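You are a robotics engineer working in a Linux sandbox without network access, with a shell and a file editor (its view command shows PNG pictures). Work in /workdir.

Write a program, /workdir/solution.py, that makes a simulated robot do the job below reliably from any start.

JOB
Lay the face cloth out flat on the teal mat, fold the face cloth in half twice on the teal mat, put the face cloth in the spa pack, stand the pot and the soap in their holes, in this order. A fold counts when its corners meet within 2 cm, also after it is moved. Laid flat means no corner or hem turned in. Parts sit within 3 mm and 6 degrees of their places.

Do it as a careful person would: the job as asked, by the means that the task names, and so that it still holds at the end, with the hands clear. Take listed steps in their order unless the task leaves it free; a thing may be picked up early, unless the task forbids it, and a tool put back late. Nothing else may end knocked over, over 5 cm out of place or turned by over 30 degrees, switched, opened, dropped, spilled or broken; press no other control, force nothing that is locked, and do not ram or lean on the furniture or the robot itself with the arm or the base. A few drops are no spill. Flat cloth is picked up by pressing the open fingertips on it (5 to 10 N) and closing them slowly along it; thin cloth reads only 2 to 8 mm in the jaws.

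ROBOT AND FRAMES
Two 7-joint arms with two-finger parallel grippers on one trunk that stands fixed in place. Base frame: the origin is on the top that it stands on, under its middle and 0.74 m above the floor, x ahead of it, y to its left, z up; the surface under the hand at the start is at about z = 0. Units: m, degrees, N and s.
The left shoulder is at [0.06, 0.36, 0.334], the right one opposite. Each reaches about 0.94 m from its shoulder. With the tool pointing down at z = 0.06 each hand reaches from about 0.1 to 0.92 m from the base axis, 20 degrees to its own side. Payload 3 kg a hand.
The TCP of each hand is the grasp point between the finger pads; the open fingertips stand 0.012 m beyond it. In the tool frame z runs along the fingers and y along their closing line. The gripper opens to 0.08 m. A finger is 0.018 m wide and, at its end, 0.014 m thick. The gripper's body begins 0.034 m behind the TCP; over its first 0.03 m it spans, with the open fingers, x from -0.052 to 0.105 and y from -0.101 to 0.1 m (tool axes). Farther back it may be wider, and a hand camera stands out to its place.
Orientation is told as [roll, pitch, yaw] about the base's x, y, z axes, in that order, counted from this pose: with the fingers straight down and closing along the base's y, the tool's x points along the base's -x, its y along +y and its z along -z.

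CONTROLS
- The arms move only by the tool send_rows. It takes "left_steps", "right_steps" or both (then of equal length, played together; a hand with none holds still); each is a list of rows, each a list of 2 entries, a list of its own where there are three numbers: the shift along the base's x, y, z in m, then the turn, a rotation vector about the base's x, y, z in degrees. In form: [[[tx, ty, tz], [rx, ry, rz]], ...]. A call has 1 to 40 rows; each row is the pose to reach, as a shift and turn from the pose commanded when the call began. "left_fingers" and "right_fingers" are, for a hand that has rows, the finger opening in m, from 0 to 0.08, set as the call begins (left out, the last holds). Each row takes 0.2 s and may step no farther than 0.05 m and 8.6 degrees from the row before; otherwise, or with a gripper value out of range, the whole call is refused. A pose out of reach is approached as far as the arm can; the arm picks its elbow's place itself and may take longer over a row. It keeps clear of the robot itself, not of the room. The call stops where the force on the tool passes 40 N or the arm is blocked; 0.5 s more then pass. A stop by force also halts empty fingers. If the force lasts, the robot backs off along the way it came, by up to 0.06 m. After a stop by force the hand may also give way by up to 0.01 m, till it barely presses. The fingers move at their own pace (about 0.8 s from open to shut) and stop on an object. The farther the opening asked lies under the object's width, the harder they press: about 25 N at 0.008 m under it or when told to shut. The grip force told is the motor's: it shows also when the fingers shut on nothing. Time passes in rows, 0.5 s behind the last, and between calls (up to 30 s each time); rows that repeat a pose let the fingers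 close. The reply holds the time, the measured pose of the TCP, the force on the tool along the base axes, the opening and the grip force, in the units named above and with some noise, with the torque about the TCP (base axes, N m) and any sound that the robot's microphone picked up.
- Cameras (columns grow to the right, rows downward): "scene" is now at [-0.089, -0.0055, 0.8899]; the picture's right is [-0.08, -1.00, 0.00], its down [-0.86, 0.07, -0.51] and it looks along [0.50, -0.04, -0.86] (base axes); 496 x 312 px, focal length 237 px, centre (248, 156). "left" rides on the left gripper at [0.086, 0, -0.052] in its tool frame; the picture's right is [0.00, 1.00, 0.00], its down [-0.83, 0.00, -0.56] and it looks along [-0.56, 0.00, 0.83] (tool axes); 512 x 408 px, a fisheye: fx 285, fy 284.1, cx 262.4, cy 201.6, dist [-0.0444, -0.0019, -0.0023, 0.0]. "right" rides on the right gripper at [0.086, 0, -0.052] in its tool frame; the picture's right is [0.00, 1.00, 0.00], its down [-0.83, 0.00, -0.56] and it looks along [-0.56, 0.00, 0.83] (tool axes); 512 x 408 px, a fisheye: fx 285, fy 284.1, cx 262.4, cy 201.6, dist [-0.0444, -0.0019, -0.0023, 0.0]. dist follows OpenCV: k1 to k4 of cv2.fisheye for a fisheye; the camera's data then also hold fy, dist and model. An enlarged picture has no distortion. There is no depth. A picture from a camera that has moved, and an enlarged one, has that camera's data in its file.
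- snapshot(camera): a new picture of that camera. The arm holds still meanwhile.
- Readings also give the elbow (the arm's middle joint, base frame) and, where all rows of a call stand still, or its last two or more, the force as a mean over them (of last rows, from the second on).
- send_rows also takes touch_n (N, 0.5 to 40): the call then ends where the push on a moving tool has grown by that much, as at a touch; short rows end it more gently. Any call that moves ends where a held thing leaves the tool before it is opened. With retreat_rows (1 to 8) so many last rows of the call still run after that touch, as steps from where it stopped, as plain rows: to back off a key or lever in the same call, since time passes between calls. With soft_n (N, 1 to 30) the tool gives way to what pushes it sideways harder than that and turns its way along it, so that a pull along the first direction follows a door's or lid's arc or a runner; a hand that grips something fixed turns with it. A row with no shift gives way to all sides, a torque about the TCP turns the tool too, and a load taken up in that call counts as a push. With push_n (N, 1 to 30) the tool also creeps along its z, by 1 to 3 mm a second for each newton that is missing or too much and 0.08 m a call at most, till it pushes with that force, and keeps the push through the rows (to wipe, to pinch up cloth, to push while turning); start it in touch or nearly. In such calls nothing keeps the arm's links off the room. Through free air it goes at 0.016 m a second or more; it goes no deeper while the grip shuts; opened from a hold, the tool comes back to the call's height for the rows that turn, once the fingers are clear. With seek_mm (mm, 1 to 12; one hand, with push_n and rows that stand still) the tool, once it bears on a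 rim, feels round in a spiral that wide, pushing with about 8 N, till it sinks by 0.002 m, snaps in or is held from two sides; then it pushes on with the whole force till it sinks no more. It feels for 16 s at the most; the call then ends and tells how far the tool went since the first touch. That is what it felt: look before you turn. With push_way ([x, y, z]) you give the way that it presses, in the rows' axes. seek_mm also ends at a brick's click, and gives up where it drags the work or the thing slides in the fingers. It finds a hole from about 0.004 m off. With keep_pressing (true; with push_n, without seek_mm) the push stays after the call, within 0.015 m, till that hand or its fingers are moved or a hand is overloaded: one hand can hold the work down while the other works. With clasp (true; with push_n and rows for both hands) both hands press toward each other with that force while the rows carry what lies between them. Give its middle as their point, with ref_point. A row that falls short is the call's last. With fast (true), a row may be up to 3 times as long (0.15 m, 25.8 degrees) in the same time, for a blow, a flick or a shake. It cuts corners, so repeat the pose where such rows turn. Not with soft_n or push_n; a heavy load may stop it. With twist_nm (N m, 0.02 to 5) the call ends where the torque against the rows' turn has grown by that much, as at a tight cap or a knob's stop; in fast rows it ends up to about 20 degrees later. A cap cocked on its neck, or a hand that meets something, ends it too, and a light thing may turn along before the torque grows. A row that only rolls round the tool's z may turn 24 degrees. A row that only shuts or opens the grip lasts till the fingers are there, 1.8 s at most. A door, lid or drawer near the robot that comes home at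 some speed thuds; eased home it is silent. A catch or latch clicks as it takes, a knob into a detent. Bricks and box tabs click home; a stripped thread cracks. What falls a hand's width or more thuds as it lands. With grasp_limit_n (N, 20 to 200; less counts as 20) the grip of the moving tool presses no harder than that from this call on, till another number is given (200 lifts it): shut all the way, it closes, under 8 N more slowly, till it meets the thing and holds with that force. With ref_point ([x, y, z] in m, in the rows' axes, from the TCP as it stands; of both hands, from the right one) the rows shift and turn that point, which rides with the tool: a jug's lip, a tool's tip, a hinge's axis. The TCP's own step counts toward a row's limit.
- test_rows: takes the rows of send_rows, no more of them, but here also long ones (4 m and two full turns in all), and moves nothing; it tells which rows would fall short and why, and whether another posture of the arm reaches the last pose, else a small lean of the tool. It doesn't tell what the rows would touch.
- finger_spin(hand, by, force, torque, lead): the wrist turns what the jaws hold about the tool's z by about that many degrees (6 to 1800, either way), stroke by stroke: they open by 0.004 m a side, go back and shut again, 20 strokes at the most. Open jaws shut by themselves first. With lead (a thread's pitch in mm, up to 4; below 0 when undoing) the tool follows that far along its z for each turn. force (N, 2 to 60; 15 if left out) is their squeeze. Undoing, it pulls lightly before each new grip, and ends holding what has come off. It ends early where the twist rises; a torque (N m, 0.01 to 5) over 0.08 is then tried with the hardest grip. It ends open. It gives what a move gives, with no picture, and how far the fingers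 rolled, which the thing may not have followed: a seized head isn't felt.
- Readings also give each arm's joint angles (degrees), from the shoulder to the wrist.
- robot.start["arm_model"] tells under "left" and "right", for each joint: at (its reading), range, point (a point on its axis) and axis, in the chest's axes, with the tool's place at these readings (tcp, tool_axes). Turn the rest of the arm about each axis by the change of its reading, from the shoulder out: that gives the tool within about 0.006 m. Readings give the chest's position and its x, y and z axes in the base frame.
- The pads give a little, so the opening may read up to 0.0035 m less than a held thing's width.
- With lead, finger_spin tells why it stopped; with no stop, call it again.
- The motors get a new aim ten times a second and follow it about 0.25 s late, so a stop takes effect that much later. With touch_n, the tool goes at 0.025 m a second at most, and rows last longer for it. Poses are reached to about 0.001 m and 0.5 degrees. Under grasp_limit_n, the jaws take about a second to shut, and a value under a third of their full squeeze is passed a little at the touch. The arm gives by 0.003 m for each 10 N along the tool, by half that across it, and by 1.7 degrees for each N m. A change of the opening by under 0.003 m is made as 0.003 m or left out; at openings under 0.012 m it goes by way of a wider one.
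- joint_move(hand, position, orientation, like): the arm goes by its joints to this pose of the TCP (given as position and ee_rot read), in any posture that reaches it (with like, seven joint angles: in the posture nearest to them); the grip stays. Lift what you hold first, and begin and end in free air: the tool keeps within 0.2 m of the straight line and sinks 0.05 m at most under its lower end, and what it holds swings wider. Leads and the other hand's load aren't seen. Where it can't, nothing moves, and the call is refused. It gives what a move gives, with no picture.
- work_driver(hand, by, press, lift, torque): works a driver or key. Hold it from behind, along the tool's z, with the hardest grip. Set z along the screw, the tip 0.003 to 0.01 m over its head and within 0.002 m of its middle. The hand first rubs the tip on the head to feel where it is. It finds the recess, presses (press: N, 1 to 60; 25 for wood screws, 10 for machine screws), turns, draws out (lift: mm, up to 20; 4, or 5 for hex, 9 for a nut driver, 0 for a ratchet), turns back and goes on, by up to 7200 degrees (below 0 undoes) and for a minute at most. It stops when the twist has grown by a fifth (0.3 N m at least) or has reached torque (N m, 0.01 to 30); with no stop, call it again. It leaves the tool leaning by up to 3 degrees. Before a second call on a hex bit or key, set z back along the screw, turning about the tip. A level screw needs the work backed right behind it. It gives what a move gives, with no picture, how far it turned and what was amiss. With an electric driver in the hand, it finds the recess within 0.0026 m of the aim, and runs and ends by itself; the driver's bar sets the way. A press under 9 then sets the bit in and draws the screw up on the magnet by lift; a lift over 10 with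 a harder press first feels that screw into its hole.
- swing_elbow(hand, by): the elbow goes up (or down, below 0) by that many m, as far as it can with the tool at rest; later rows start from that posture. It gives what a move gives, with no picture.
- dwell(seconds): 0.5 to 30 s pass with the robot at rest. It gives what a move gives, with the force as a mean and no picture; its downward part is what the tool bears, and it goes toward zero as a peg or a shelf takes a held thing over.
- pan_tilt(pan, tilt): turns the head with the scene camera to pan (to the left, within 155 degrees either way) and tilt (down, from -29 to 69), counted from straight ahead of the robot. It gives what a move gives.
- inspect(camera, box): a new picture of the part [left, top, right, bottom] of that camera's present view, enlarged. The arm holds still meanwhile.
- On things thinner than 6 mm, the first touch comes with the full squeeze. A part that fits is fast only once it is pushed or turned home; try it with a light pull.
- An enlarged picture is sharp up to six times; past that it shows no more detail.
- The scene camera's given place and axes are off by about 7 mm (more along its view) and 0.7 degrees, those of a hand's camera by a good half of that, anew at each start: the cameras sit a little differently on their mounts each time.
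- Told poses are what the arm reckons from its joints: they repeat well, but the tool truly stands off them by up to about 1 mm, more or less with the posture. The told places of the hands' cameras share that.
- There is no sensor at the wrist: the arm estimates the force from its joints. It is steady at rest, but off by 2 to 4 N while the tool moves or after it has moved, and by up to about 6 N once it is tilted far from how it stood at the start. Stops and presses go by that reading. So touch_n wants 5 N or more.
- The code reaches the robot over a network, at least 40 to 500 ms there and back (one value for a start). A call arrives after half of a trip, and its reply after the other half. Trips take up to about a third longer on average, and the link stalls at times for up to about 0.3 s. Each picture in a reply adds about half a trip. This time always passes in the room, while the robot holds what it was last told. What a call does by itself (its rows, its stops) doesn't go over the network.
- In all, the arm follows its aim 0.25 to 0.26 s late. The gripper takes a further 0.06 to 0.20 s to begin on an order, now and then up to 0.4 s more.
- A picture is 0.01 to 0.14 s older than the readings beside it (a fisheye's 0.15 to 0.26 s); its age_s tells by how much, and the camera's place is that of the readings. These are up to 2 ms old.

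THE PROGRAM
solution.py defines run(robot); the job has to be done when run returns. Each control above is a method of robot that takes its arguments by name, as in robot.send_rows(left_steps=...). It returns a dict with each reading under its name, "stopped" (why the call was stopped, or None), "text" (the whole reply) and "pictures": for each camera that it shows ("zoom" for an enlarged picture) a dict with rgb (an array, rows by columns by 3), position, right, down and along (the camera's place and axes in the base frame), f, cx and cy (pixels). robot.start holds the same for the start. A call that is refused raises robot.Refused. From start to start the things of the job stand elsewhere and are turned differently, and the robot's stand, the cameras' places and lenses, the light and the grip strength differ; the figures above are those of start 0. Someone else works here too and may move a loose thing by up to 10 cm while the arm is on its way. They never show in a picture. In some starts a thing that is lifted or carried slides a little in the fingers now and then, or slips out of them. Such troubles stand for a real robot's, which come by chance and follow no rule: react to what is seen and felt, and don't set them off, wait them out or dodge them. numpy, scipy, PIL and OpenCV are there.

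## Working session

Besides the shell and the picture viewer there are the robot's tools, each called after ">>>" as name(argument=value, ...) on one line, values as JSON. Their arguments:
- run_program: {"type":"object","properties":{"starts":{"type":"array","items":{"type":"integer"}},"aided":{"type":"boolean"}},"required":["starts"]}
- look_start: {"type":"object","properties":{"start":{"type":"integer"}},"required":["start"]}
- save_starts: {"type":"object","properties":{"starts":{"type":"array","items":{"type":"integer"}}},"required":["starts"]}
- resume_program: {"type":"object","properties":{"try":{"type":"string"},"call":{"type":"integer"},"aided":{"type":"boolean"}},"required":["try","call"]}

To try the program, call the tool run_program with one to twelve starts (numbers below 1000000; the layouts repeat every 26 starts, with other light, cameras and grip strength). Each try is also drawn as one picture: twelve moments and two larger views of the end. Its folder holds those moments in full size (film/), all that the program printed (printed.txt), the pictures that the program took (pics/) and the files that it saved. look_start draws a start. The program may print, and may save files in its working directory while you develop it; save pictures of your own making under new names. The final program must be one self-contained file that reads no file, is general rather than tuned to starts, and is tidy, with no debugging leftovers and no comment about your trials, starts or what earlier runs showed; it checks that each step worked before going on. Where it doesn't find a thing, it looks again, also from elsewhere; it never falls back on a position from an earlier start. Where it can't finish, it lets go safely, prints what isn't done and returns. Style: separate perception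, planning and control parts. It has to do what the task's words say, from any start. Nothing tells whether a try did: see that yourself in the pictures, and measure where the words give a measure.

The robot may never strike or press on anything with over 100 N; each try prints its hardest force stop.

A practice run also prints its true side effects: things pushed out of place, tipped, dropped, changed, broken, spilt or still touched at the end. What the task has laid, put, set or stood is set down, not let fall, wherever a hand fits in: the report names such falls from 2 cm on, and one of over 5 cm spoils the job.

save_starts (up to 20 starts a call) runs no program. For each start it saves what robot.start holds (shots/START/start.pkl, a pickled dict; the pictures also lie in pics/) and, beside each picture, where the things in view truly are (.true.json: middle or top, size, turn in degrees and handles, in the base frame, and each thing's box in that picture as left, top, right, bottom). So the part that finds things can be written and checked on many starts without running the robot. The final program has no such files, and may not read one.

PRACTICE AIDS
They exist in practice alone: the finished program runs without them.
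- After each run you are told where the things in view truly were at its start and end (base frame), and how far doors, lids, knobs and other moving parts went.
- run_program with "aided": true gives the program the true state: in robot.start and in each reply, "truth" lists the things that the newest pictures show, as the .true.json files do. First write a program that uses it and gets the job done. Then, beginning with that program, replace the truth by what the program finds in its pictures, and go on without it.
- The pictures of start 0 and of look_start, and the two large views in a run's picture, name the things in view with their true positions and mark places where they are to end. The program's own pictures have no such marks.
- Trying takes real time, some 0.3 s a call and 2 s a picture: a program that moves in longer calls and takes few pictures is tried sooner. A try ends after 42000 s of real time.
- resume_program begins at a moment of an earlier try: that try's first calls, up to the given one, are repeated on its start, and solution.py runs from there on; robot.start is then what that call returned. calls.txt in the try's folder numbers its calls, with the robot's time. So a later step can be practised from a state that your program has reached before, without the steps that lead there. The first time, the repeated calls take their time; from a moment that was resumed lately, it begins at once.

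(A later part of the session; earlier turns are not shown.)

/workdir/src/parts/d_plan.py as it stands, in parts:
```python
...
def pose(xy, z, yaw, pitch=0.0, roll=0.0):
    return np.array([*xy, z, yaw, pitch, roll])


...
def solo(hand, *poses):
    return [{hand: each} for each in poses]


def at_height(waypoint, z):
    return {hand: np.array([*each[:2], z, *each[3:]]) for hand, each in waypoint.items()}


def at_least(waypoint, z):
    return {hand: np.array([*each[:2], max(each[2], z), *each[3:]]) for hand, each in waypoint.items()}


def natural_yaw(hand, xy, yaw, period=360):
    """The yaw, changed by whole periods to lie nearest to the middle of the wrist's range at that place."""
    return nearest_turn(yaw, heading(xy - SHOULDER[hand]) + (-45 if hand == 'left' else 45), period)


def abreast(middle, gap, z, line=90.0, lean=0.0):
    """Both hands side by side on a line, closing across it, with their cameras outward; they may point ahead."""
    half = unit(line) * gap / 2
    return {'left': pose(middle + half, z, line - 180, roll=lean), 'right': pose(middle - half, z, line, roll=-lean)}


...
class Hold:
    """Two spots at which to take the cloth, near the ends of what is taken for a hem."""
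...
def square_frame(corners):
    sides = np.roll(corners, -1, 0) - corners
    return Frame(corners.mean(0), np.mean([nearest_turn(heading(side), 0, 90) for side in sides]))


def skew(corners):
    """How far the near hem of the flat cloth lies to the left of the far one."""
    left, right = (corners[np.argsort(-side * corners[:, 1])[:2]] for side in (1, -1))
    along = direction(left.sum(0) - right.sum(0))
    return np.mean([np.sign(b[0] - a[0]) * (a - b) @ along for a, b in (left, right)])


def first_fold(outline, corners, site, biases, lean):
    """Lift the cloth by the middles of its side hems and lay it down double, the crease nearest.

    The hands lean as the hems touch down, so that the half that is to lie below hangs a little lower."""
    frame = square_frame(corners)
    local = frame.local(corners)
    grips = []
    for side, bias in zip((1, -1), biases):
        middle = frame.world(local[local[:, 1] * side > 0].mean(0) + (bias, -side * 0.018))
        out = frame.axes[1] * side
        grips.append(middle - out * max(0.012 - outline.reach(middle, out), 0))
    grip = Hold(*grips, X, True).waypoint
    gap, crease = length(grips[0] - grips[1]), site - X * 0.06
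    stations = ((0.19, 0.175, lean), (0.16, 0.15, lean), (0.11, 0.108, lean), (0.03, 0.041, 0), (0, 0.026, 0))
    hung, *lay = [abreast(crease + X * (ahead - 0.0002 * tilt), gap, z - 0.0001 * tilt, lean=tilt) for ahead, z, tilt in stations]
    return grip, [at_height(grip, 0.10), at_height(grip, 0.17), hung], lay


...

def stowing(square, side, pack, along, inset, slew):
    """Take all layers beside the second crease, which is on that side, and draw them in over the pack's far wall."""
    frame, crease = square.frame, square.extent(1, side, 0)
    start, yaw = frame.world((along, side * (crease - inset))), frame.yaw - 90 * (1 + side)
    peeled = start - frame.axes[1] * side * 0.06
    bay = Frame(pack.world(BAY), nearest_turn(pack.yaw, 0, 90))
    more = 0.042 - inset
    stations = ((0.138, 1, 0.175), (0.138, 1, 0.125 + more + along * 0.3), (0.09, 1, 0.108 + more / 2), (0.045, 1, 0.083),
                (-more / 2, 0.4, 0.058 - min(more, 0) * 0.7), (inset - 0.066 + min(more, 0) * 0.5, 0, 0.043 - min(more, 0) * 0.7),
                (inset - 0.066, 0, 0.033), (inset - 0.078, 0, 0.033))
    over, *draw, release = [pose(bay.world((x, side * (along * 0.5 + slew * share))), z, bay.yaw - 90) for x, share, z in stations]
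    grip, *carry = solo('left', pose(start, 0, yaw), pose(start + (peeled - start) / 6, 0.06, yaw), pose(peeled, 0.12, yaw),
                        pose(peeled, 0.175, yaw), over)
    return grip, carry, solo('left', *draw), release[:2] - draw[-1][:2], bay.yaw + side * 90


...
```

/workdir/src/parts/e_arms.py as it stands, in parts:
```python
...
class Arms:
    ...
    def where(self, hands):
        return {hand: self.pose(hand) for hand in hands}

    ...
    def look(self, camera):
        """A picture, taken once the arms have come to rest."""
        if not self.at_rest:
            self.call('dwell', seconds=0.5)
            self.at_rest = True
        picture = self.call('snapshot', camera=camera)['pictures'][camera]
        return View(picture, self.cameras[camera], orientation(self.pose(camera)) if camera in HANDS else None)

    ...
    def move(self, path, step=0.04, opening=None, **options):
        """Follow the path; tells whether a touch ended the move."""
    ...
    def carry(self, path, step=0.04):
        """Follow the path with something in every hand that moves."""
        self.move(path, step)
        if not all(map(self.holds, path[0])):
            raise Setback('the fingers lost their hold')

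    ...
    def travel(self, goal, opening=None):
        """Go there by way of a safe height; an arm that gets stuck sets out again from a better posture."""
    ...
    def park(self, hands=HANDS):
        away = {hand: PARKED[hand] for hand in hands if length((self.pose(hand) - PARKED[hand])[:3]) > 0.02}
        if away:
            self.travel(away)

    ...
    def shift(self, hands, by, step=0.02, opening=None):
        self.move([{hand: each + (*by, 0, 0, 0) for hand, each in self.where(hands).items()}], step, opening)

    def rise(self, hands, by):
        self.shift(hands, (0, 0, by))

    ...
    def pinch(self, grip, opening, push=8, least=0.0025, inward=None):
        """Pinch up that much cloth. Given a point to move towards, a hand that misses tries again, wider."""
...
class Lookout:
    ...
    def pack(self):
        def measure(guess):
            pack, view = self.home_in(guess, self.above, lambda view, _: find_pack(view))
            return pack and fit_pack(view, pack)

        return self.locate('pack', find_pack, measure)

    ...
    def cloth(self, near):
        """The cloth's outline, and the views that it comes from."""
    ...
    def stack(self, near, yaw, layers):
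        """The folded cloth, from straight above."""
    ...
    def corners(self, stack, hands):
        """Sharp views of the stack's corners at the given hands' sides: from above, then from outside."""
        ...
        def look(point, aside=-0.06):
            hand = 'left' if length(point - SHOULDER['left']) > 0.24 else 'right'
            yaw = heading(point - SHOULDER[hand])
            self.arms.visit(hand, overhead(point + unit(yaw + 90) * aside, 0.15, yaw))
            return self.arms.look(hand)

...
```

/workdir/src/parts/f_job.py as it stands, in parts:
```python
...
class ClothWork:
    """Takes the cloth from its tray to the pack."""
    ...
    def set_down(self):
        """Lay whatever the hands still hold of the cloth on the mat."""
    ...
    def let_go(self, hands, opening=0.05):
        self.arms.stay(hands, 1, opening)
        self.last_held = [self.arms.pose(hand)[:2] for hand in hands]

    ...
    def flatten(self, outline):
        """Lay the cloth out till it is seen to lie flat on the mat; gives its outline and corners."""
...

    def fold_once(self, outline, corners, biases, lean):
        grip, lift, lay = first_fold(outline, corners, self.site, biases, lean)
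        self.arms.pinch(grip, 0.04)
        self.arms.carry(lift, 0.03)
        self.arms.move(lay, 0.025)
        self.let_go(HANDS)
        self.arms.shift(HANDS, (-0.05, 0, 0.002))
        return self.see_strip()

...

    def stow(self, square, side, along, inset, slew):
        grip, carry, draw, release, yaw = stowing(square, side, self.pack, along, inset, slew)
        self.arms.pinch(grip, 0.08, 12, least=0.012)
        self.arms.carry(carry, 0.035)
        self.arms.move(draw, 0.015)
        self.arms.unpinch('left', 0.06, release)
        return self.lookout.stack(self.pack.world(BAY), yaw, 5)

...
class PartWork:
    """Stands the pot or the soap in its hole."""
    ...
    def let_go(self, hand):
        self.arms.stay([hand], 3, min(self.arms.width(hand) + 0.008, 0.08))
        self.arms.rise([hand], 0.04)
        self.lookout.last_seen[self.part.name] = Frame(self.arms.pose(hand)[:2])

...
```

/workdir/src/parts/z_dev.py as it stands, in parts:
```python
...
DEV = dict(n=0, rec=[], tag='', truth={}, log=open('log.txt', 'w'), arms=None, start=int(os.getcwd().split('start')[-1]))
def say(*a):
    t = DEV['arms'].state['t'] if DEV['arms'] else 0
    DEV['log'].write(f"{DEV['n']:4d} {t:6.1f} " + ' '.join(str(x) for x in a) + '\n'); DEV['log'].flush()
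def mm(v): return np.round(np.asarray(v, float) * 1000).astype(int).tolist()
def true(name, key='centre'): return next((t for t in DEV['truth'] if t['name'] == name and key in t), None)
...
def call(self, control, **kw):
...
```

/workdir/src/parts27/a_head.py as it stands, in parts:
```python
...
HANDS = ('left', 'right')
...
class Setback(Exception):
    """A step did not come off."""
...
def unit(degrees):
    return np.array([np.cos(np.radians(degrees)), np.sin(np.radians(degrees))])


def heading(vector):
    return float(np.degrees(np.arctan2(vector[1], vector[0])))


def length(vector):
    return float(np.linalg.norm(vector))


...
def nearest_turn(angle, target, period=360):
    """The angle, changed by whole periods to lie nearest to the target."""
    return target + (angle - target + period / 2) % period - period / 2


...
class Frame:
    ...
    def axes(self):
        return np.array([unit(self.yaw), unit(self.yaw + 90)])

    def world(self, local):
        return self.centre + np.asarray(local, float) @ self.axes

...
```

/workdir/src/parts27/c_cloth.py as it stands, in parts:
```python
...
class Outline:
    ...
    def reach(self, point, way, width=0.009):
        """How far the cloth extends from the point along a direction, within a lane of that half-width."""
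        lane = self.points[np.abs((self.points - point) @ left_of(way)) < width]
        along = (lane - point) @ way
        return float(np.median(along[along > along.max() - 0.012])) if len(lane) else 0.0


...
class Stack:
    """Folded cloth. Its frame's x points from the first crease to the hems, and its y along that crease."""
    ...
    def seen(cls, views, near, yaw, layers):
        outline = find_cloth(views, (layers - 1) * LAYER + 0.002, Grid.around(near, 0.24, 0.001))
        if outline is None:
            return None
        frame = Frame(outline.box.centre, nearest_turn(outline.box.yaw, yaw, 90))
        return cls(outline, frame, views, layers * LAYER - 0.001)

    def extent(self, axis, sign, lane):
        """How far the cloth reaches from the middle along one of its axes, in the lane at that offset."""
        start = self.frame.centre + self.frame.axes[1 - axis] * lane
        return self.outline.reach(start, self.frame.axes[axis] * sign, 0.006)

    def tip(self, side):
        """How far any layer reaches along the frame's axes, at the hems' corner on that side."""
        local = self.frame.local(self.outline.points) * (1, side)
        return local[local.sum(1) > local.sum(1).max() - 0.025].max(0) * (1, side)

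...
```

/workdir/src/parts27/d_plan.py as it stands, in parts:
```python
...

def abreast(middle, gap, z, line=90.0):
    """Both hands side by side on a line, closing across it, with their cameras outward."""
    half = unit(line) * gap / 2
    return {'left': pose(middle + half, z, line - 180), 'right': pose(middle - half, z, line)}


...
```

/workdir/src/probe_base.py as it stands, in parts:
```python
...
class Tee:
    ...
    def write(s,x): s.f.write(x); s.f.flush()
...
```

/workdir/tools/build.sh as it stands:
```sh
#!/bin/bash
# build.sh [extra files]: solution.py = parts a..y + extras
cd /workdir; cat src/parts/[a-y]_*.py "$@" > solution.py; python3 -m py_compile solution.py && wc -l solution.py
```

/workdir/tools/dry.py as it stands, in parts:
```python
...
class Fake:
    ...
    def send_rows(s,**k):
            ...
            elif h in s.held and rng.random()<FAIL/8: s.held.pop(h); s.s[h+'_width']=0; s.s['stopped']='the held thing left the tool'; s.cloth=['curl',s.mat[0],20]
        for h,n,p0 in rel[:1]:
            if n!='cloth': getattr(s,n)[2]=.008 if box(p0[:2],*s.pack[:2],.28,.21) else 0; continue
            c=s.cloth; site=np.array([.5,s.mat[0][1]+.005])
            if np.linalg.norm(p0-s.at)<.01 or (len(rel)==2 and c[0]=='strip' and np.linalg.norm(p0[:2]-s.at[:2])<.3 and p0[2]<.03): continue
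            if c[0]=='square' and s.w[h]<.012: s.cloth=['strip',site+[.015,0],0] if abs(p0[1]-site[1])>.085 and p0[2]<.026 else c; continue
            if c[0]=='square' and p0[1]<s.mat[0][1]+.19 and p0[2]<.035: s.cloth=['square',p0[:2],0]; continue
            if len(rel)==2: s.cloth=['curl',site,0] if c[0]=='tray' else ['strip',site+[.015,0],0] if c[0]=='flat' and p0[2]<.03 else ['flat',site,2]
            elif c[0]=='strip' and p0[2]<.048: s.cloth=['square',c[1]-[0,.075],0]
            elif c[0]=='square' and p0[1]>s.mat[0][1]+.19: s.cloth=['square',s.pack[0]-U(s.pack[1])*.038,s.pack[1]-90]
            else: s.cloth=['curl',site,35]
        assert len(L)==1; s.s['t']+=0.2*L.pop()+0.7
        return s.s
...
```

```bash
cd /workdir; grep -h -E -B3 -A1 "VAR trim" runs/026_*/log.txt | grep -E "VAR trim|STR|LAY" | cut -c1-170 | head -70; grep -h "RES flat" runs/031_*/log.txt runs/027_*/log.txt | cut -c1-120
```

```text
  87  165.3 STR hang     order 1230 top 18 left [-8, 7] right [-13, 4] yaw 0 len [303, 300]
  93  183.2 VAR trim L 10 open 26 push 6 lift 30 gain 1.0 w [0.3 1. ] shift [[-8, -4], [-13, -5]]
 195  369.6 STR hang     order 1032 top 23 left [-12, 6] right [-17, 8] yaw -0 len [299, 301]
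 199  381.1 VAR trim L 10 open 38 push 8 lift 30 gain 1.0 w [4.1 8.2] shift [[-12, -3], [-17, -3]]
 208  388.9 STR trim     order 1032 top 25 left [-14, 7] right [-17, 9] yaw -1 len [299, 301]
 214  405.9 VAR trim L 10 open 26 push 8 lift 30 gain 1.3 w [0.  5.4] shift [[-18, -3], [-22, -3]]
 313  589.9 STR hang     order 3210 top 33 left [-9, 6] right [-9, 9] yaw -0 len [300, 303]
 317  604.6 VAR trim L 10 open 32 push 8 lift 50 gain 1.0 w [5.4 8.8] shift [[-9, -2], [-9, -2]]
 167  344.4 STR hang     order 3012 top 18 left [-8, 0] right [-12, 2] yaw -1 len [300, 302]
 171  355.9 VAR trim L 10 open 32 push 6 lift 30 gain 1.0 w [2.9 0. ] shift [[-8, -9], [-12, -9]]
 180  363.7 STR trim     order 3012 top 18 left [-9, 0] right [-12, 1] yaw -1 len [296, 297]
 184  376.0 VAR trim L 10 open 38 push 6 lift 30 gain 1.3 w [4.1 4.3] shift [[-12, -12], [-16, -12]]
  95  174.8 STR hang     order 1230 top 19 left [-9, 4] right [-17, 4] yaw 1 len [301, 301]
  99  184.8 VAR trim L 10 open 38 push 6 lift 50 gain 1.0 w [6.8 8.6] shift [[-9, -6], [-17, -6]]
 207  408.4 STR hang     order 3210 top 29 left [-14, 6] right [-12, 5] yaw 1 len [301, 300]
 211  418.4 VAR trim L 10 open 38 push 6 lift 30 gain 1.0 w [8.9 8.4] shift [[-14, -5], [-12, -4]]
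  87  156.3 STR hang     order 1230 top 19 left [-12, 6] right [-12, 3] yaw 1 len [303, 300]
  91  169.2 VAR trim L 10 open 32 push 8 lift 30 gain 1.0 w [6.4 8. ] shift [[-12, -5], [-12, -5]]
 281  473.3 STR hang     order 1230 top 18 left [-6, 4] right [-14, 5] yaw 1 len [300, 301]
 287  488.3 VAR trim L 10 open 26 push 8 lift 30 gain 1.0 w [0. 0.] shift [[-6, -5], [-14, -6]]
 296  495.2 STR trim     order 1230 top 17 left [-5, 4] right [-13, 4] yaw 1 len [300, 300]
 300  504.8 VAR trim L 10 open 32 push 8 lift 30 gain 1.3 w [0.  7.6] shift [[-6, -8], [-17, -8]]
  93  153.3 STR hang     order 1230 top 28 left [-11, 4] right [-12, 1] yaw 0 len [302, 299]
  97  162.4 VAR trim L 10 open 38 push 8 lift 30 gain 1.0 w [8.1 9.4] shift [[-11, -7], [-12, -8]]
 106  169.9 STR trim     order 1230 top 29 left [-12, 4] right [-15, 2] yaw 0 len [301, 299]
 112  185.2 VAR trim L 10 open 26 push 8 lift 30 gain 1.3 w [2.9 0.3] shift [[-16, -9], [-19, -9]]
 272  432.9 STR hang     order 0321 top 19 left [-18, -6] right [-8, -9] yaw 1 len [302, 299]
 278  448.0 VAR trim L -10 open 32 push 8 lift 50 gain 1.0 w [8.1 0.8] shift [[-18, 2], [-8, 3]]
  86  167.6 STR hang     order 1230 top 21 left [-20, 4] right [-13, 4] yaw 1 len [300, 300]
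  92  184.6 VAR trim L 10 open 26 push 6 lift 50 gain 1.0 w [0.  0.3] shift [[-20, -6], [-13, -6]]
 205  376.3 STR hang     order 2103 top 17 left [-15, -3] right [-10, 0] yaw 0 len [298, 301]
 211  392.1 VAR trim L -10 open 26 push 6 lift 30 gain 1.0 w [0.  7.1] shift [[-15, 8], [-10, 9]]
 298  536.6 STR hang     order 0123 top 30 left [1, -10] right [-14, -12] yaw 0 len [301, 299]
 302  546.9 VAR trim L -10 open 38 push 8 lift 30 gain 1.0 w [7.4 8. ] shift [[1, -1], [-14, -1]]
 311  554.2 STR trim     order 0123 top 19 left [1, -9] right [-16, -12] yaw 1 len [302, 299]
 315  568.7 VAR trim L -10 open 26 push 8 lift 30 gain 1.3 w [4.6 0. ] shift [[1, 0], [-21, -1]]
  79  130.3 STR hang     order 1230 top 18 left [-9, 2] right [-15, 2] yaw 0 len [301, 301]
  83  139.1 VAR trim L 10 open 38 push 6 lift 30 gain 1.0 w [7.  8.3] shift [[-9, -8], [-15, -8]]
 267  426.7 STR hang     order 0123 top 31 left [-9, -6] right [-13, -8] yaw -0 len [303, 301]
 271  435.7 VAR trim L -10 open 32 push 6 lift 30 gain 1.0 w [3.7 7.8] shift [[-9, 3], [-13, 3]]
 280  442.4 STR trim     order 0123 top 22 left [-9, -6] right [-13, -9] yaw 1 len [303, 300]
 284  451.1 VAR trim L -10 open 38 push 6 lift 30 gain 1.3 w [7.  8.6] shift [[-12, 3], [-17, 3]]
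 331  514.6 STR unfolded order 0123 top 35 left [-13, -21] right [18, 33] yaw -1 len [218, 273]
 335  523.6 VAR trim L 10 open 26 push 6 lift 50 gain 1.0 w [3. 0.] shift [[-13, -4], [18, -4]]
 103  189.9 STR hang     order 1230 top 17 left [-2, 2] right [-7, 2] yaw 0 len [302, 302]
 109  205.8 VAR trim L 10 open 26 push 8 lift 30 gain 1.0 w [3.3 3.7] shift [[-2, -8], [-7, -8]]
  91  183.2 STR hang     order 1230 top 21 left [-10, 5] right [-14, 4] yaw 1 len [301, 300]
  95  198.8 VAR trim L 10 open 32 push 8 lift 50 gain 1.0 w [6.6 7.4] shift [[-10, -5], [-14, -6]]
 249  503.3 STR hang     order 3012 top 18 left [-11, 5] right [-12, 7] yaw 0 len [299, 301]
 253  516.2 VAR trim L 10 open 38 push 6 lift 30 gain 1.0 w [5.1 3.9] shift [[-11, -4], [-12, -4]]
 225  361.4 STR hang     order 2103 top 17 left [-15, -5] right [-8, -9] yaw -0 len [301, 297]
 231  375.5 VAR trim L -10 open 32 push 8 lift 30 gain 1.0 w [6.7 4.9] shift [[-15, 3], [-8, 3]]
 343  559.7 STR hang     order 2301 top 33 left [-11, -8] right [-12, -7] yaw -0 len [300, 301]
 349  574.0 VAR trim L -10 open 26 push 8 lift 30 gain 1.0 w [3.5 1.4] shift [[-11, 2], [-12, 3]]
 358  581.2 STR trim     order 2301 top 34 left [-7, -8] right [-11, -9] yaw -0 len [301, 300]
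 364  596.4 VAR trim L -10 open 32 push 8 lift 30 gain 1.3 w [5.4 5.1] shift [[-9, 2], [-14, 2]]
 123  226.5 RES flat TRUE open 1.00 top 8 sides [297, 298, 301, 301] mid [494, -104]
 229  429.8 RES flat TRUE open 1.00 top 7 sides [299, 300, 298, 298] mid [506, -103]
  77  139.4 RES flat TRUE open 1.00 top 9 sides [298, 298, 299, 299] mid [498, 3]
 246  420.1 RES flat TRUE open 1.00 top 9 sides [299, 296, 301, 297] mid [513, -4]
  74  136.2 RES flat TRUE open 1.00 top 14 sides [293, 296, 301, 298] mid [492, -56]
 278  495.1 RES flat TRUE open 1.00 top 8 sides [294, 297, 302, 302] mid [509, -45]
  82  189.2 RES flat TRUE open 1.00 top 10 sides [296, 293, 298, 295] mid [483, 6]
 291  605.8 RES flat TRUE open 1.00 top 7 sides [295, 296, 300, 301] mid [485, -21]
  76  147.9 RES flat TRUE open 1.00 top 8 sides [299, 299, 301, 299] mid [496, -3]
  66  115.2 RES flat TRUE open 1.00 top 7 sides [298, 296, 300, 301] mid [490, 5]
 247  426.6 RES flat TRUE open 1.00 top 10 sides [299, 292, 297, 298] mid [484, 1]
  78  147.8 RES flat TRUE open 1.00 top 7 sides [301, 295, 294, 297] mid [510, -2]
 283  507.9 RES flat TRUE open 1.00 top 8 sides [298, 296, 297, 299] mid [516, -11]
 271  592.9 RES flat TRUE open 1.00 top 9 sides [299, 297, 300, 301] mid [495, -8]
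  72  132.8 RES flat TRUE open 1.00 top 8 sides [297, 298, 301, 300] mid [495, 2]
 227  444.0 RES flat TRUE open 1.00 top 9 sides [302, 299, 295, 296] mid [502, -2]
  74  126.4 RES flat TRUE open 1.00 top 7 sides [298, 297, 298, 300] mid [498, -6]
 275  462.1 RES flat TRUE open 1.00 top 8 sides [302, 297, 298, 297] mid [512, -10]
  77  135.6 RES flat TRUE open 1.00 top 8 sides [294, 296, 302, 301] mid [496, 3]
 216  357.4 RES flat TRUE open 1.00 top 8 sides [296, 297, 299, 302] mid [511, 1]
 253  421.4 RES flat TRUE open 1.00 top 8 sides [298, 298, 298, 301] mid [502, -2]
  79  132.3 RES flat TRUE open 1.00 top 8 sides [295, 298, 301, 299] mid [497, -7]
 232  389.3 RES flat TRUE open 1.00 top 7 sides [295, 294, 301, 300] mid [515, -5]
 131  241.8 RES flat TRUE open 1.00 top 8 sides [298, 298, 301, 300] mid [508, -108]
 255  441.8 RES flat TRUE open 1.00 top 9 sides [299, 299, 299, 301] mid [506, -101]
  77  146.1 RES flat TRUE open 1.00 top 7 sides [298, 295, 299, 300] mid [491, 2]
 218  407.8 RES flat TRUE open 1.00 top 9 sides [298, 301, 294, 293] mid [507, 7]
  80  167.7 RES flat TRUE open 1.00 top 9 sides [294, 294, 298, 301] mid [485, -46]
  84  167.6 RES flat TRUE open 1.00 top 8 sides [298, 295, 297, 300] mid [482, 3]
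  74  143.9 RES flat TRUE open 1.00 top 7 sides [294, 297, 302, 299] mid [493, 5]
 215  419.5 RES flat TRUE open 1.00 top 8 sides [301, 300, 293, 294] mid [507, 0]
  66  117.9 RES flat TRUE open 1.00 top 9 sides [298, 295, 294, 300] mid [496, -4]
 241  458.6 RES flat TRUE open 1.00 top 8 sides [294, 298, 303, 298] mid [505, -4]
 157  299.8 RES flat TRUE open 1.00 top 9 sides [300, 300, 292, 294] mid [499, -10]
 329  628.9 RES flat TRUE open 1.00 top 7 sides [301, 296, 297, 299] mid [490, -5]
 141  259.2 RES flat TRUE open 1.00 top 11 sides [303, 298, 298, 297] mid [496, 4]
 283  493.1 RES flat TRUE open 1.00 top 8 sides [297, 299, 302, 299] mid [486, -8]
 100  180.7 RES flat TRUE open 1.00 top 8 sides [302, 300, 296, 294] mid [492, -6]
 173  302.0 RES flat TRUE open 1.00 top 10 sides [294, 293, 300, 302] mid [475, 0]
 313  540.1 RES flat TRUE open 1.00 top 8 sides [302, 301, 293, 294] mid [488, 0]
  74  131.6 RES flat TRUE open 1.00 top 9 sides [299, 295, 301, 300] mid [493, -4]
 213  375.4 RES flat TRUE open 1.00 top 8 sides [296, 294, 300, 299] mid [489, -18]
  74  129.8 RES flat TRUE open 1.00 top 12 sides [295, 297, 301, 299] mid [492, 1]
 206  357.6 RES flat TRUE open 1.00 top 11 sides [296, 293, 303, 300] mid [515, -4]
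  78  134.1 RES flat TRUE open 1.00 top 7 sides [298, 298, 298, 301] mid [487, -4]
 128  222.2 RES flat TRUE open 1.00 top 7 sides [298, 302, 302, 298] mid [509, 6]
```

```bash
cd /workdir; cp -r src/parts src/parts31; python3 - <<'E'
import re
p='src/parts/d_plan.py'; s=open(p).read()
a=s.index('def first_fold'); b=s.index('def stowing')
s=s[:a]+'''def first_fold(outline, corners, site, way, side):
    """Lift the cloth by the middles of its side hems and lay it down double, its hems facing that way along x."""
    frame = square_frame(corners)
    local = frame.local(corners)
    grips = []
    for hand in (1, -1):
        middle = frame.world(local[local[:, 1] * hand > 0].mean(0) - hand * np.array([side * 0.003, 0.018]))
        out = frame.axes[1] * hand
        grips.append(middle - out * max(0.012 - outline.reach(middle, out), 0))
    grip = Hold(*grips, X, True).waypoint
    hung, *lay = [abreast(site + X * way * ahead, length(grips[0] - grips[1]), z)
                  for ahead, z in ((0.13, 0.175), (0.10, 0.15), (-0.03, 0.041), (-0.06, 0.026))]
    return grip, [at_height(grip, 0.10), at_height(grip, 0.17), hung], lay


def second_fold(strip, side, opening, back=0.06, over=0.004, short=0.02, drift=0.006):
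    """Take both layers at that end of the strip and turn them over onto its other end."""
    inset = over + opening / 2
    start = strip.frame.world(strip.tip(side) - (back, side * inset))
    end = strip.frame.world(strip.tip(-side) + (drift - back, side * (inset + opening / 2 + short)))
    arc = ((0, 0), (0.03, 0.04), (0.25, 0.09), (0.5, 0.11), (0.75, 0.095), (0.95, 0.06), (1, 0.045))
    yaw = nearest_turn(strip.frame.yaw, 0, 180)
    grip, *path = solo('left', *[pose(start + (end - start) * share, z, yaw) for share, z in arc])
    return grip, path


'''+s[b:]
s=s.replace('''def abreast(middle, gap, z, line=90.0, lean=0.0):
    """Both hands side by side on a line, closing across it, with their cameras outward; they may point ahead."""
    half = unit(line) * gap / 2
    return {'left': pose(middle + half, z, line - 180, roll=lean), 'right': pose(middle - half, z, line, roll=-lean)}''','''def abreast(middle, gap, z, line=90.0):
    """Both hands side by side on a line, closing across it, with their cameras outward."""
    half = unit(line) * gap / 2
    return {'left': pose(middle + half, z, line - 180), 'right': pose(middle - half, z, line)}''')
open(p,'w').write(s)
p='src/parts/f_job.py'; s=open(p).read()
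a=s.index('    def fold_once'); b=s.index('    def stow(')
s=s[:a]+'''    def fold_once(self, outline, corners, way, side):
        grip, lift, lay = first_fold(outline, corners, self.site, way, side)
        self.arms.pinch(grip, 0.04)
        self.arms.carry(lift, 0.03)
        self.arms.move(lay, 0.025)
        self.let_go(HANDS)
        self.arms.shift(HANDS, (-0.05 * way, 0, 0.002))
        return self.see_strip(heading(X * way))

    def see_strip(self, yaw):
        outline, views = self.lookout.cloth(self.site)
        return Stack.seen(views, outline.box.centre, yaw, 2)

    def fold_twice(self, strip, side, **kw):
        self.arms.park(['right'])
        for opening, push in ((0.052, 10), (0.06, 14)):
            grip, path = second_fold(strip, side, opening, **kw)
            with suppress(Setback):
                self.arms.pinch(grip, opening, push, least=0.0075)
                break
        else:
            raise Setback('the fingers do not catch both layers')
        self.arms.move(path, 0.02)
        self.let_go(['left'], opening + 0.018)
        return self.lookout.stack(strip.frame.world((0, -side * 0.075)), strip.frame.yaw, 4)

'''+s[b:]
open(p,'w').write(s)
E
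diff <(sed -n '/^def first_fold/,/^def second_fold/p' src/parts27/d_plan.py) <(sed -n '/^def first_fold/,/^def second_fold/p' src/parts/d_plan.py); sed -n '/def fold_once/,/def see_strip/p' src/parts27/f_job.py; cat src/x27.py | head -50; grep -h -B6 "too little" runs/031_*/log.txt | grep -E "gather|fold_twice|too little" | cut -c1-150 | tail -30
```

```text
1,2c1,2
< def first_fold(outline, corners, site, biases):
<     """Lift the cloth by the middles of its side hems and lay it down double, the crease nearest."""
---
> def first_fold(outline, corners, site, way, side):
>     """Lift the cloth by the middles of its side hems and lay it down double, its hems facing that way along x."""
6,8c6,8
<     for side, bias in zip((1, -1), biases):
<         middle = frame.world(local[local[:, 1] * side > 0].mean(0) + (bias, -side * 0.018))
<         out = frame.axes[1] * side
---
>     for hand in (1, -1):
>         middle = frame.world(local[local[:, 1] * hand > 0].mean(0) - hand * np.array([side * 0.003, 0.018]))
>         out = frame.axes[1] * hand
11,13c11,13
<     gap, crease = length(grips[0] - grips[1]), site - X * 0.06
<     lift = [at_height(grip, 0.10), at_height(grip, 0.17), abreast(crease + X * 0.19, gap, 0.175)]
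<     return grip, lift, [abreast(crease + X * ahead, gap, z) for ahead, z in ((0.16, 0.15), (0.03, 0.041), (0, 0.026))]
---
>     hung, *lay = [abreast(site + X * way * ahead, length(grips[0] - grips[1]), z)
>                   for ahead, z in ((0.13, 0.175), (0.10, 0.15), (-0.03, 0.041), (-0.06, 0.026))]
>     return grip, [at_height(grip, 0.10), at_height(grip, 0.17), hung], lay
16c16
< def second_fold(strip, side, opening, back=0.06, over=0.004, short=0.023, drift=0.006):
---
> def second_fold(strip, side, opening, back=0.06, over=0.004, short=0.02, drift=0.006):
    def fold_once(self, outline, corners, biases, sweep):
        grip, lift, lay = first_fold(outline, corners, self.site, biases)
        self.arms.pinch(grip, 0.04)
        self.arms.carry(lift, 0.03)
        self.arms.move(lay, 0.025)
        self.let_go(HANDS)
        if sweep:
            self.arms.shift(HANDS, (-0.05, 0, sweep - 0.026))
        return self.see_strip()

    def see_strip(self):


# ---- experiment 27 ----
ClothWork.LAYS = 10
def own():
    t = true('face cloth')
    if not t: raise Setback('no truth')
    return np.array(t['own_corners'])
def log_square(tag, sq, side):
    q = own()[DEV['layers']]; d = (q[:, :2] - q[1, :2]) @ sq.frame.axes.T; S = max(length(a - b) for a in d for b in d)
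    say('LAY %-6s top %2d x %s u %s z %s S %d' % (tag, true('face cloth')['top_z'] * 1000, mm(d[:, 0]), mm(-d[:, 1] * side), mm(q[:, 2]), round(S * 1000)))
    return S
def x_carry_out(self):
    n, A, LO = min(DEV['start'] % 26, 11), self.arms, self.lookout; turn = -1
    while A.state['t'] < 470 and turn < 5:
        turn += 1; k = n + turn * 5
        try:
            flat = self.flatten(LO.cloth(self.site)[0] if turn else None)
            c = own(); d = c[:, :2] - c[:, :2].mean(0); f = lambda a, b: int(np.argmax(d @ (a, b)))
            order = DEV['order'] = [f(-1, -1), f(1, -1), f(1, 1), f(-1, 1)]; name = ''.join(map(str, order))
            sign = 1 if name in ('1230', '3012', '3210', '1032') else -1
            biases = ((-0.003, 0.0, 0.003)[k % 3], (0.003, 0.0045)[k // 3 % 2]); sweep = (0.028, 0.0, 0.032)[(k // 2) % 3] if name in ('1230', '3012', '2103', '0321') else (0.028, 0.032)[k % 2]
            say('VAR fold1', name, 'skew seen', mm(skew(flat[1])), 'true', mm(skew(c[:, :2])), 'bias moving/still', np.array(biases) * 1000, 'sweep', mm(sweep))
            strip = self.fold_once(*flat, biases[::sign], sweep)
            br, tr, tl, bl = own()[order][:, :2]; M = strip.frame.axes; e = {1: M @ (bl - tl), -1: M @ (br - tr)}
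            side = 1 if e[1][1] + e[-1][1] >= 0 else -1
            tips = {1: np.max([strip.frame.local(p) for p in (bl, tl)], 0), -1: np.max([strip.frame.local(p) * (1, -1) for p in (br, tr)], 0) * (1, -1)}
            say('STR %s top %2d side %d moving %s still %s tip errors %s %s' % (name, true('face cloth')['top_z'] * 1000, side, mm(e[side] * (1, side)), mm(e[-side] * (1, side)), mm(strip.tip(1) - tips[1]), mm(strip.tip(-1) - tips[-1])))
            if strip.outline.size[0] < 0.28 or max(map(length, e.values())) > 0.05: raise Setback('strip spoilt')
            DEV['layers'] = order[::side]; LO.corners(strip, {'left': 1, 'right': -1})
            sweep = (0, 0.04)[(n + turn) % 2]; say('VAR fold2 sweep', mm(sweep))
            square = self.fold_twice(strip, side, sweep); S = log_square('turned', square, side)
            LO.corners(square, {'left' if side < 0 else 'right': -side})
            if S < 0.035:
                square = self.stow(square); log_square('stowed', square, side); LO.corners(square, {'left': -side})
        except Setback:
            self.set_down()
ClothWork.carry_out = x_carry_out
PartWork.carry_out = lambda self: None
 246  468.9 >> fold_twice
 251  482.8 gather l [515, -231, 18] w6.8 g25
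 254  492.5 SETBACK the fingers caught too little of the cloth
 213  371.1 gather l [615, 100, 16] w3.6 g40 r [547, -127, 16] w0.0 g17
 219  380.8 gather r [541, -117, 19] w0.0 g31
 225  390.2 gather r [537, -107, 21] w2.2 g41
 228  395.3 SETBACK the fingers caught too little of the cloth
 139  271.8 gather l [365, 156, 16] w4.5 g24 r [348, -106, 20] w0.0 g19
 145  282.4 gather r [354, -97, 21] w0.0 g18
 151  292.7 gather r [360, -87, 22] w0.0 g18
 154  297.9 SETBACK the fingers caught too little of the cloth
 239  468.3 >> fold_twice
 244  483.3 gather l [514, 126, 18] w7.1 g15
 247  488.1 SETBACK the fingers caught too little of the cloth
 228  378.1 >> fold_twice
 233  391.2 gather l [515, 119, 18] w6.2 g30
 236  395.6 SETBACK the fingers caught too little of the cloth
```

```bash
cd /workdir; cat > src/x32.py <<'E'


# ---- experiment 32 ----
ClothWork.LAYS = 6
def own():
    t = true('face cloth')
    if not t: raise Setback('no truth')
    return np.array(t['own_corners'])
def offsets(frame, side):
    q = own()[DEV['layers']]; d = (q[:, :2] - q[1, :2]) @ frame.axes.T * (1, -side)
    return q, d, max(length(a - b) for a in d for b in d)
def log_square(tag, frame, side):
    q, d, S = offsets(frame, side)
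    say('LAY %-7s top %2d at %s x %s u %s z %s S %d' % (tag, true('face cloth')['top_z'] * 1000, mm(frame.local(q[1, :2]) * (1, -side)), mm(d[:, 0]), mm(d[:, 1]), mm(q[:, 2]), round(S * 1000)))
    return S
def log_strip(tag, frame, side):
    br, tr, tl, bl = own()[DEV['order']][:, :2]; M = frame.axes; e = {1: M @ (bl - tl), -1: M @ (br - tr)}
    say('STR %-7s %s top %2d side %d bottom %s moving %s still %s' % (tag, ''.join(map(str, DEV['order'])), true('face cloth')['top_z'] * 1000, side, mm(frame.local((bl + br) / 2) * (1, side)), mm(e[side] * (1, side)), mm(e[-side] * (1, side))))
    return e[side] * (1, side), e[-side] * (1, side)
def stroke(A, grip, z, vec, opening, log):
    hands = list(grip); DEV['tag'] = 'stroke'
    if max(length((A.pose(h) - grip[h])[:2]) + abs(A.pose(h)[3] - natural_yaw(h, grip[h][:2], grip[h][3])) / 200 for h in hands) > 0.16: A.travel(at_height(grip, z + 0.03), opening)
    else: A.move([at_least(A.where(hands), z + 0.035), at_height(grip, z + 0.035)], opening=opening)
    f0 = [np.array(A.state[h + '_contact_force']) for h in hands]
    A.move([at_height(grip, z + 0.008), at_height(grip, z)], 0.012)
    f1 = [np.array(A.state[h + '_contact_force']) for h in hands]; z1 = [A.pose(h)[2] for h in hands]
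    A.move([{h: g + (*vec, 0, 0, 0, 0) for h, g in at_height(grip, z).items()}], 0.005)
    say('   force', *['%s z%.1f down %s slid %s' % (h[0], zz * 1000, np.round(b - a, 1).tolist(), np.round(np.array(A.state[h + '_contact_force']) - a, 1).tolist()) for h, a, b, zz in zip(hands, f0, f1, z1)])
    A.call('snapshot', camera='left')
    if true('face cloth'): log('pressed')
    A.rise(hands, 0.04); A.look('left')
    return log('stroked')
def strip_strokes(self, strip, side, k):
    A, f = self.arms, strip.frame; log = lambda tag: log_strip(tag, f, side); mv, st = log('hang')
    if strip.outline.size[0] < 0.28 or max(length(mv), length(st)) > 0.05: raise Setback('strip spoilt')
    crease, hem = -strip.extent(0, -1, 0), strip.extent(0, 1, 0); line = nearest_turn(f.yaw + 90, 90, 180)
    for i in range(2):
        x = (mv[0] + st[0]) / 2
        if x > -4.5e-3 or x < -0.03: break
        z = ((0.0235, 0.020), (0.022, 0.017), (0.019, 0.022))[k % 3][i]; ahead = (0.03, 0.05)[(k // 3 + i) % 2]; d = -x + 0.005
        say('VAR strip-x z', mm(z), 'ahead', mm(ahead), 'by', mm(d))
        mv, st = stroke(A, abreast(f.world((crease + ahead, 0)), 0.21, 0, line), z, -f.axes[0] * d, 0.0, log)
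    for i in range(2):
        L = (mv[1] + st[1]) / 2
        if L > 0.009 or k // 6 == 1 and i: break
        z = ((0.0225, 0.019), (0.021, 0.017))[k % 2][i]; d = 0.013 - L + 0.003
        say('VAR strip-y z', mm(z), 'by', mm(d))
        mv, st = stroke(A, abreast(f.world((hem - 0.025, 0)), 0.22, 0, line), z, -f.axes[1] * side * d, 0.0, log)
    return self.see_strip(f.yaw)
def square_strokes(self, square, side, k, count, floor=0.0):
    A, f = self.arms, square.frame; log = lambda tag: log_square(tag, f, side); ax, au = f.axes[0], -f.axes[1] * side
    yaw = nearest_turn(f.yaw + 90, -90, 180)
    for i in range(count):
        if A.state['t'] > 470: break
        q, d, S = offsets(f, side); j = k * 2 + i; z = (0.037, 0.034, 0.031, 0.027)[(k + i) % 4] + floor
        if S > 0.12: break
        if q[2:, 2].max() > 0.04 + floor or d[3, 1] < -0.04:
            say('VAR uncurl z', mm(z + 0.004))
            stroke(A, {'left': pose(q[1, :2] - ax * 0.04 - au * 0.10, 0, yaw)}, z + 0.004, au * 0.09, 0.04, log)
        elif d[2, 1] > 0.009 and d[3, 1] > -0.012:
            back = (0.095, 0.06)[j % 2]; say('VAR back z', mm(z + 0.003), 'inset', mm(back))
            stroke(A, {'left': pose(q[1, :2] - ax * 0.04 - au * back, 0, yaw)}, z + 0.003, -au * 0.016, 0.0, log)
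        else:
            ix, iu, opening = ((0.025, 0.02, 0.0), (0.05, 0.025, 0.05), (0.025, 0.06, 0.0))[(k // 4 + i) % 3]; vec = ax * (0.0, 0.008)[j // 2 % 2] + au * 0.012
            say('VAR fwd z', mm(z), 'inset', mm([ix, iu]), 'open', mm(opening), 'vec', mm([vec @ ax, vec @ au]))
            stroke(A, {'left': pose(q[3, :2] - ax * ix - au * iu, 0, yaw)}, z, vec, opening, log)
def x_carry_out(self):
    k, A, LO = min(DEV['start'] % 26, 11), self.arms, self.lookout; way = -1
    try:
        flat = self.flatten(None)
        c = own(); d = (c[:, :2] - c[:, :2].mean(0)) * way; f = lambda a, b: int(np.argmax(d @ (a, b)))
        order = DEV['order'] = [f(-1, -1), f(1, -1), f(1, 1), f(-1, 1)]; name = ''.join(map(str, order))
        side = 1 if name in ('1230', '3012', '3210', '1032') else -1
        say('VAR fold1', name, 'skew seen', mm(skew(flat[1])), 'true', mm(skew(c[:, :2])))
        strip = self.fold_once(*flat, way, side)
        if k % 4 != 3: strip = strip_strokes(self, strip, side, k)
        log_strip('final', strip.frame, side)
        DEV['layers'] = order[::side]
        square = self.fold_twice(strip, side, short=(0.022, 0.028)[k % 2]); log_square('turned', square.frame, side)
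        LO.corners(square, {'left': -side}); A.look('left')
        square_strokes(self, square, side, k, 8 if k % 3 else 3)
        self.pack = LO.pack(); square = LO.stack(square.frame.centre, square.frame.yaw, 4)
        if log_square('ready', square.frame, side) < 0.04 and A.state['t'] < 400:
            LO.corners(square, {'left': -side})
            square = self.stow(square, side, 0.015, 0.038, 0); log_square('stowed', square.frame, side); LO.corners(square, {'left': -side})
    except Setback:
        self.set_down()
ClothWork.carry_out = x_carry_out
PartWork.carry_out = lambda self: None
ClothWork.restore_tray = lambda self: None
E
tools/build.sh src/parts/z_dev.py src/x32.py; python3 - <<'E'
import re
p='/workdir/tools/dry.py'; s=open(p).read()
s=s.replace("elif c[0]=='strip' and p0[2]<.048:","elif c[0]=='strip' and p0[2]<.048 and n=='cloth':")
open(p,'w').write(s)
E
for s in 104 105 110; do python3 tools/dry.py $s; done; grep -E "VAR|STR|LAY|SETB|ERR" /tmp/dry_start105/log.txt | cut -c1-150 | head -60
```

```text
1833 solution.py
  64   79.3 VAR fold1 2301 skew seen 0 true 0
  76   95.2 STR hang    2301 top 20 side -1 bottom [-80, -2] moving [-10, -2] still [-10, -2]
  76   95.2 VAR strip-x z 22 ahead 30 by 15
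  80  100.1 STR pressed 2301 top 20 side -1 bottom [-80, -2] moving [-10, -2] still [-10, -2]
  83  101.2 STR stroked 2301 top 20 side -1 bottom [-80, -2] moving [-10, -2] still [-10, -2]
  83  101.2 VAR strip-x z 17 ahead 50 by 15
  87  104.9 STR pressed 2301 top 20 side -1 bottom [-80, -2] moving [-10, -2] still [-10, -2]
  90  106.0 STR stroked 2301 top 20 side -1 bottom [-80, -2] moving [-10, -2] still [-10, -2]
  90  106.0 VAR strip-y z 21 by 18
  94  110.3 STR pressed 2301 top 20 side -1 bottom [-80, -2] moving [-10, -2] still [-10, -2]
  97  111.4 STR stroked 2301 top 20 side -1 bottom [-80, -2] moving [-10, -2] still [-10, -2]
  97  111.4 VAR strip-y z 17 by 18
 101  115.3 STR pressed 2301 top 20 side -1 bottom [-80, -2] moving [-10, -2] still [-10, -2]
 104  116.4 STR stroked 2301 top 20 side -1 bottom [-80, -2] moving [-10, -2] still [-10, -2]
 108  118.3 STR final   2301 top 20 side -1 bottom [-80, -2] moving [-10, -2] still [-10, -2]
 119  138.7 LAY turned  top 20 at [-70, 70] x [-10, 0, 0, -10] u [0, 0, 0, 20] z [5, 5, 5, 5] S 22
 128  141.1 VAR fwd z 34 inset [25, 20] open 0 vec [8, 12]
 132  147.2 LAY pressed top 20 at [-70, 70] x [-10, 0, 0, -10] u [0, 0, 0, 20] z [5, 5, 5, 5] S 22
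 135  148.3 LAY stroked top 20 at [-70, 70] x [-10, 0, 0, -10] u [0, 0, 0, 20] z [5, 5, 5, 5] S 22
 135  148.3 VAR fwd z 31 inset [50, 25] open 50 vec [8, 12]
 139  152.0 LAY pressed top 20 at [-70, 70] x [-10, 0, 0, -10] u [0, 0, 0, 20] z [5, 5, 5, 5] S 22
 142  153.1 LAY stroked top 20 at [-70, 70] x [-10, 0, 0, -10] u [0, 0, 0, 20] z [5, 5, 5, 5] S 22
 142  153.1 VAR fwd z 27 inset [25, 60] open 0 vec [0, 12]
 146  157.0 LAY pressed top 20 at [-70, 70] x [-10, 0, 0, -10] u [0, 0, 0, 20] z [5, 5, 5, 5] S 22
 149  158.1 LAY stroked top 20 at [-70, 70] x [-10, 0, 0, -10] u [0, 0, 0, 20] z [5, 5, 5, 5] S 22
 149  158.1 VAR fwd z 37 inset [25, 20] open 0 vec [0, 12]
 153  162.0 LAY pressed top 20 at [-70, 70] x [-10, 0, 0, -10] u [0, 0, 0, 20] z [5, 5, 5, 5] S 22
 156  163.1 LAY stroked top 20 at [-70, 70] x [-10, 0, 0, -10] u [0, 0, 0, 20] z [5, 5, 5, 5] S 22
 156  163.1 VAR fwd z 34 inset [50, 25] open 50 vec [8, 12]
 160  166.8 LAY pressed top 20 at [-70, 70] x [-10, 0, 0, -10] u [0, 0, 0, 20] z [5, 5, 5, 5] S 22
 163  167.9 LAY stroked top 20 at [-70, 70] x [-10, 0, 0, -10] u [0, 0, 0, 20] z [5, 5, 5, 5] S 22
 163  167.9 VAR fwd z 31 inset [25, 60] open 0 vec [8, 12]
 167  171.8 LAY pressed top 20 at [-70, 70] x [-10, 0, 0, -10] u [0, 0, 0, 20] z [5, 5, 5, 5] S 22
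 170  172.9 LAY stroked top 20 at [-70, 70] x [-10, 0, 0, -10] u [0, 0, 0, 20] z [5, 5, 5, 5] S 22
 170  172.9 VAR fwd z 27 inset [25, 20] open 0 vec [0, 12]
 174  176.6 LAY pressed top 20 at [-70, 70] x [-10, 0, 0, -10] u [0, 0, 0, 20] z [5, 5, 5, 5] S 22
 177  177.7 LAY stroked top 20 at [-70, 70] x [-10, 0, 0, -10] u [0, 0, 0, 20] z [5, 5, 5, 5] S 22
 177  177.7 VAR fwd z 37 inset [50, 25] open 50 vec [0, 12]
 181  181.6 LAY pressed top 20 at [-70, 70] x [-10, 0, 0, -10] u [0, 0, 0, 20] z [5, 5, 5, 5] S 22
 184  182.7 LAY stroked top 20 at [-70, 70] x [-10, 0, 0, -10] u [0, 0, 0, 20] z [5, 5, 5, 5] S 22
 191  191.7 LAY ready   top 20 at [-70, 70] x [-10, 0, 0, -10] u [0, 0, 0, 20] z [5, 5, 5, 5] S 22
 212  216.3 LAY stowed  top 20 at [70, 70] x [0, 0, 0, 20] u [10, 0, 0, 10] z [5, 5, 5, 5] S 22dry ok 165 220
dry ok 188 224
dry ok 152 195
```

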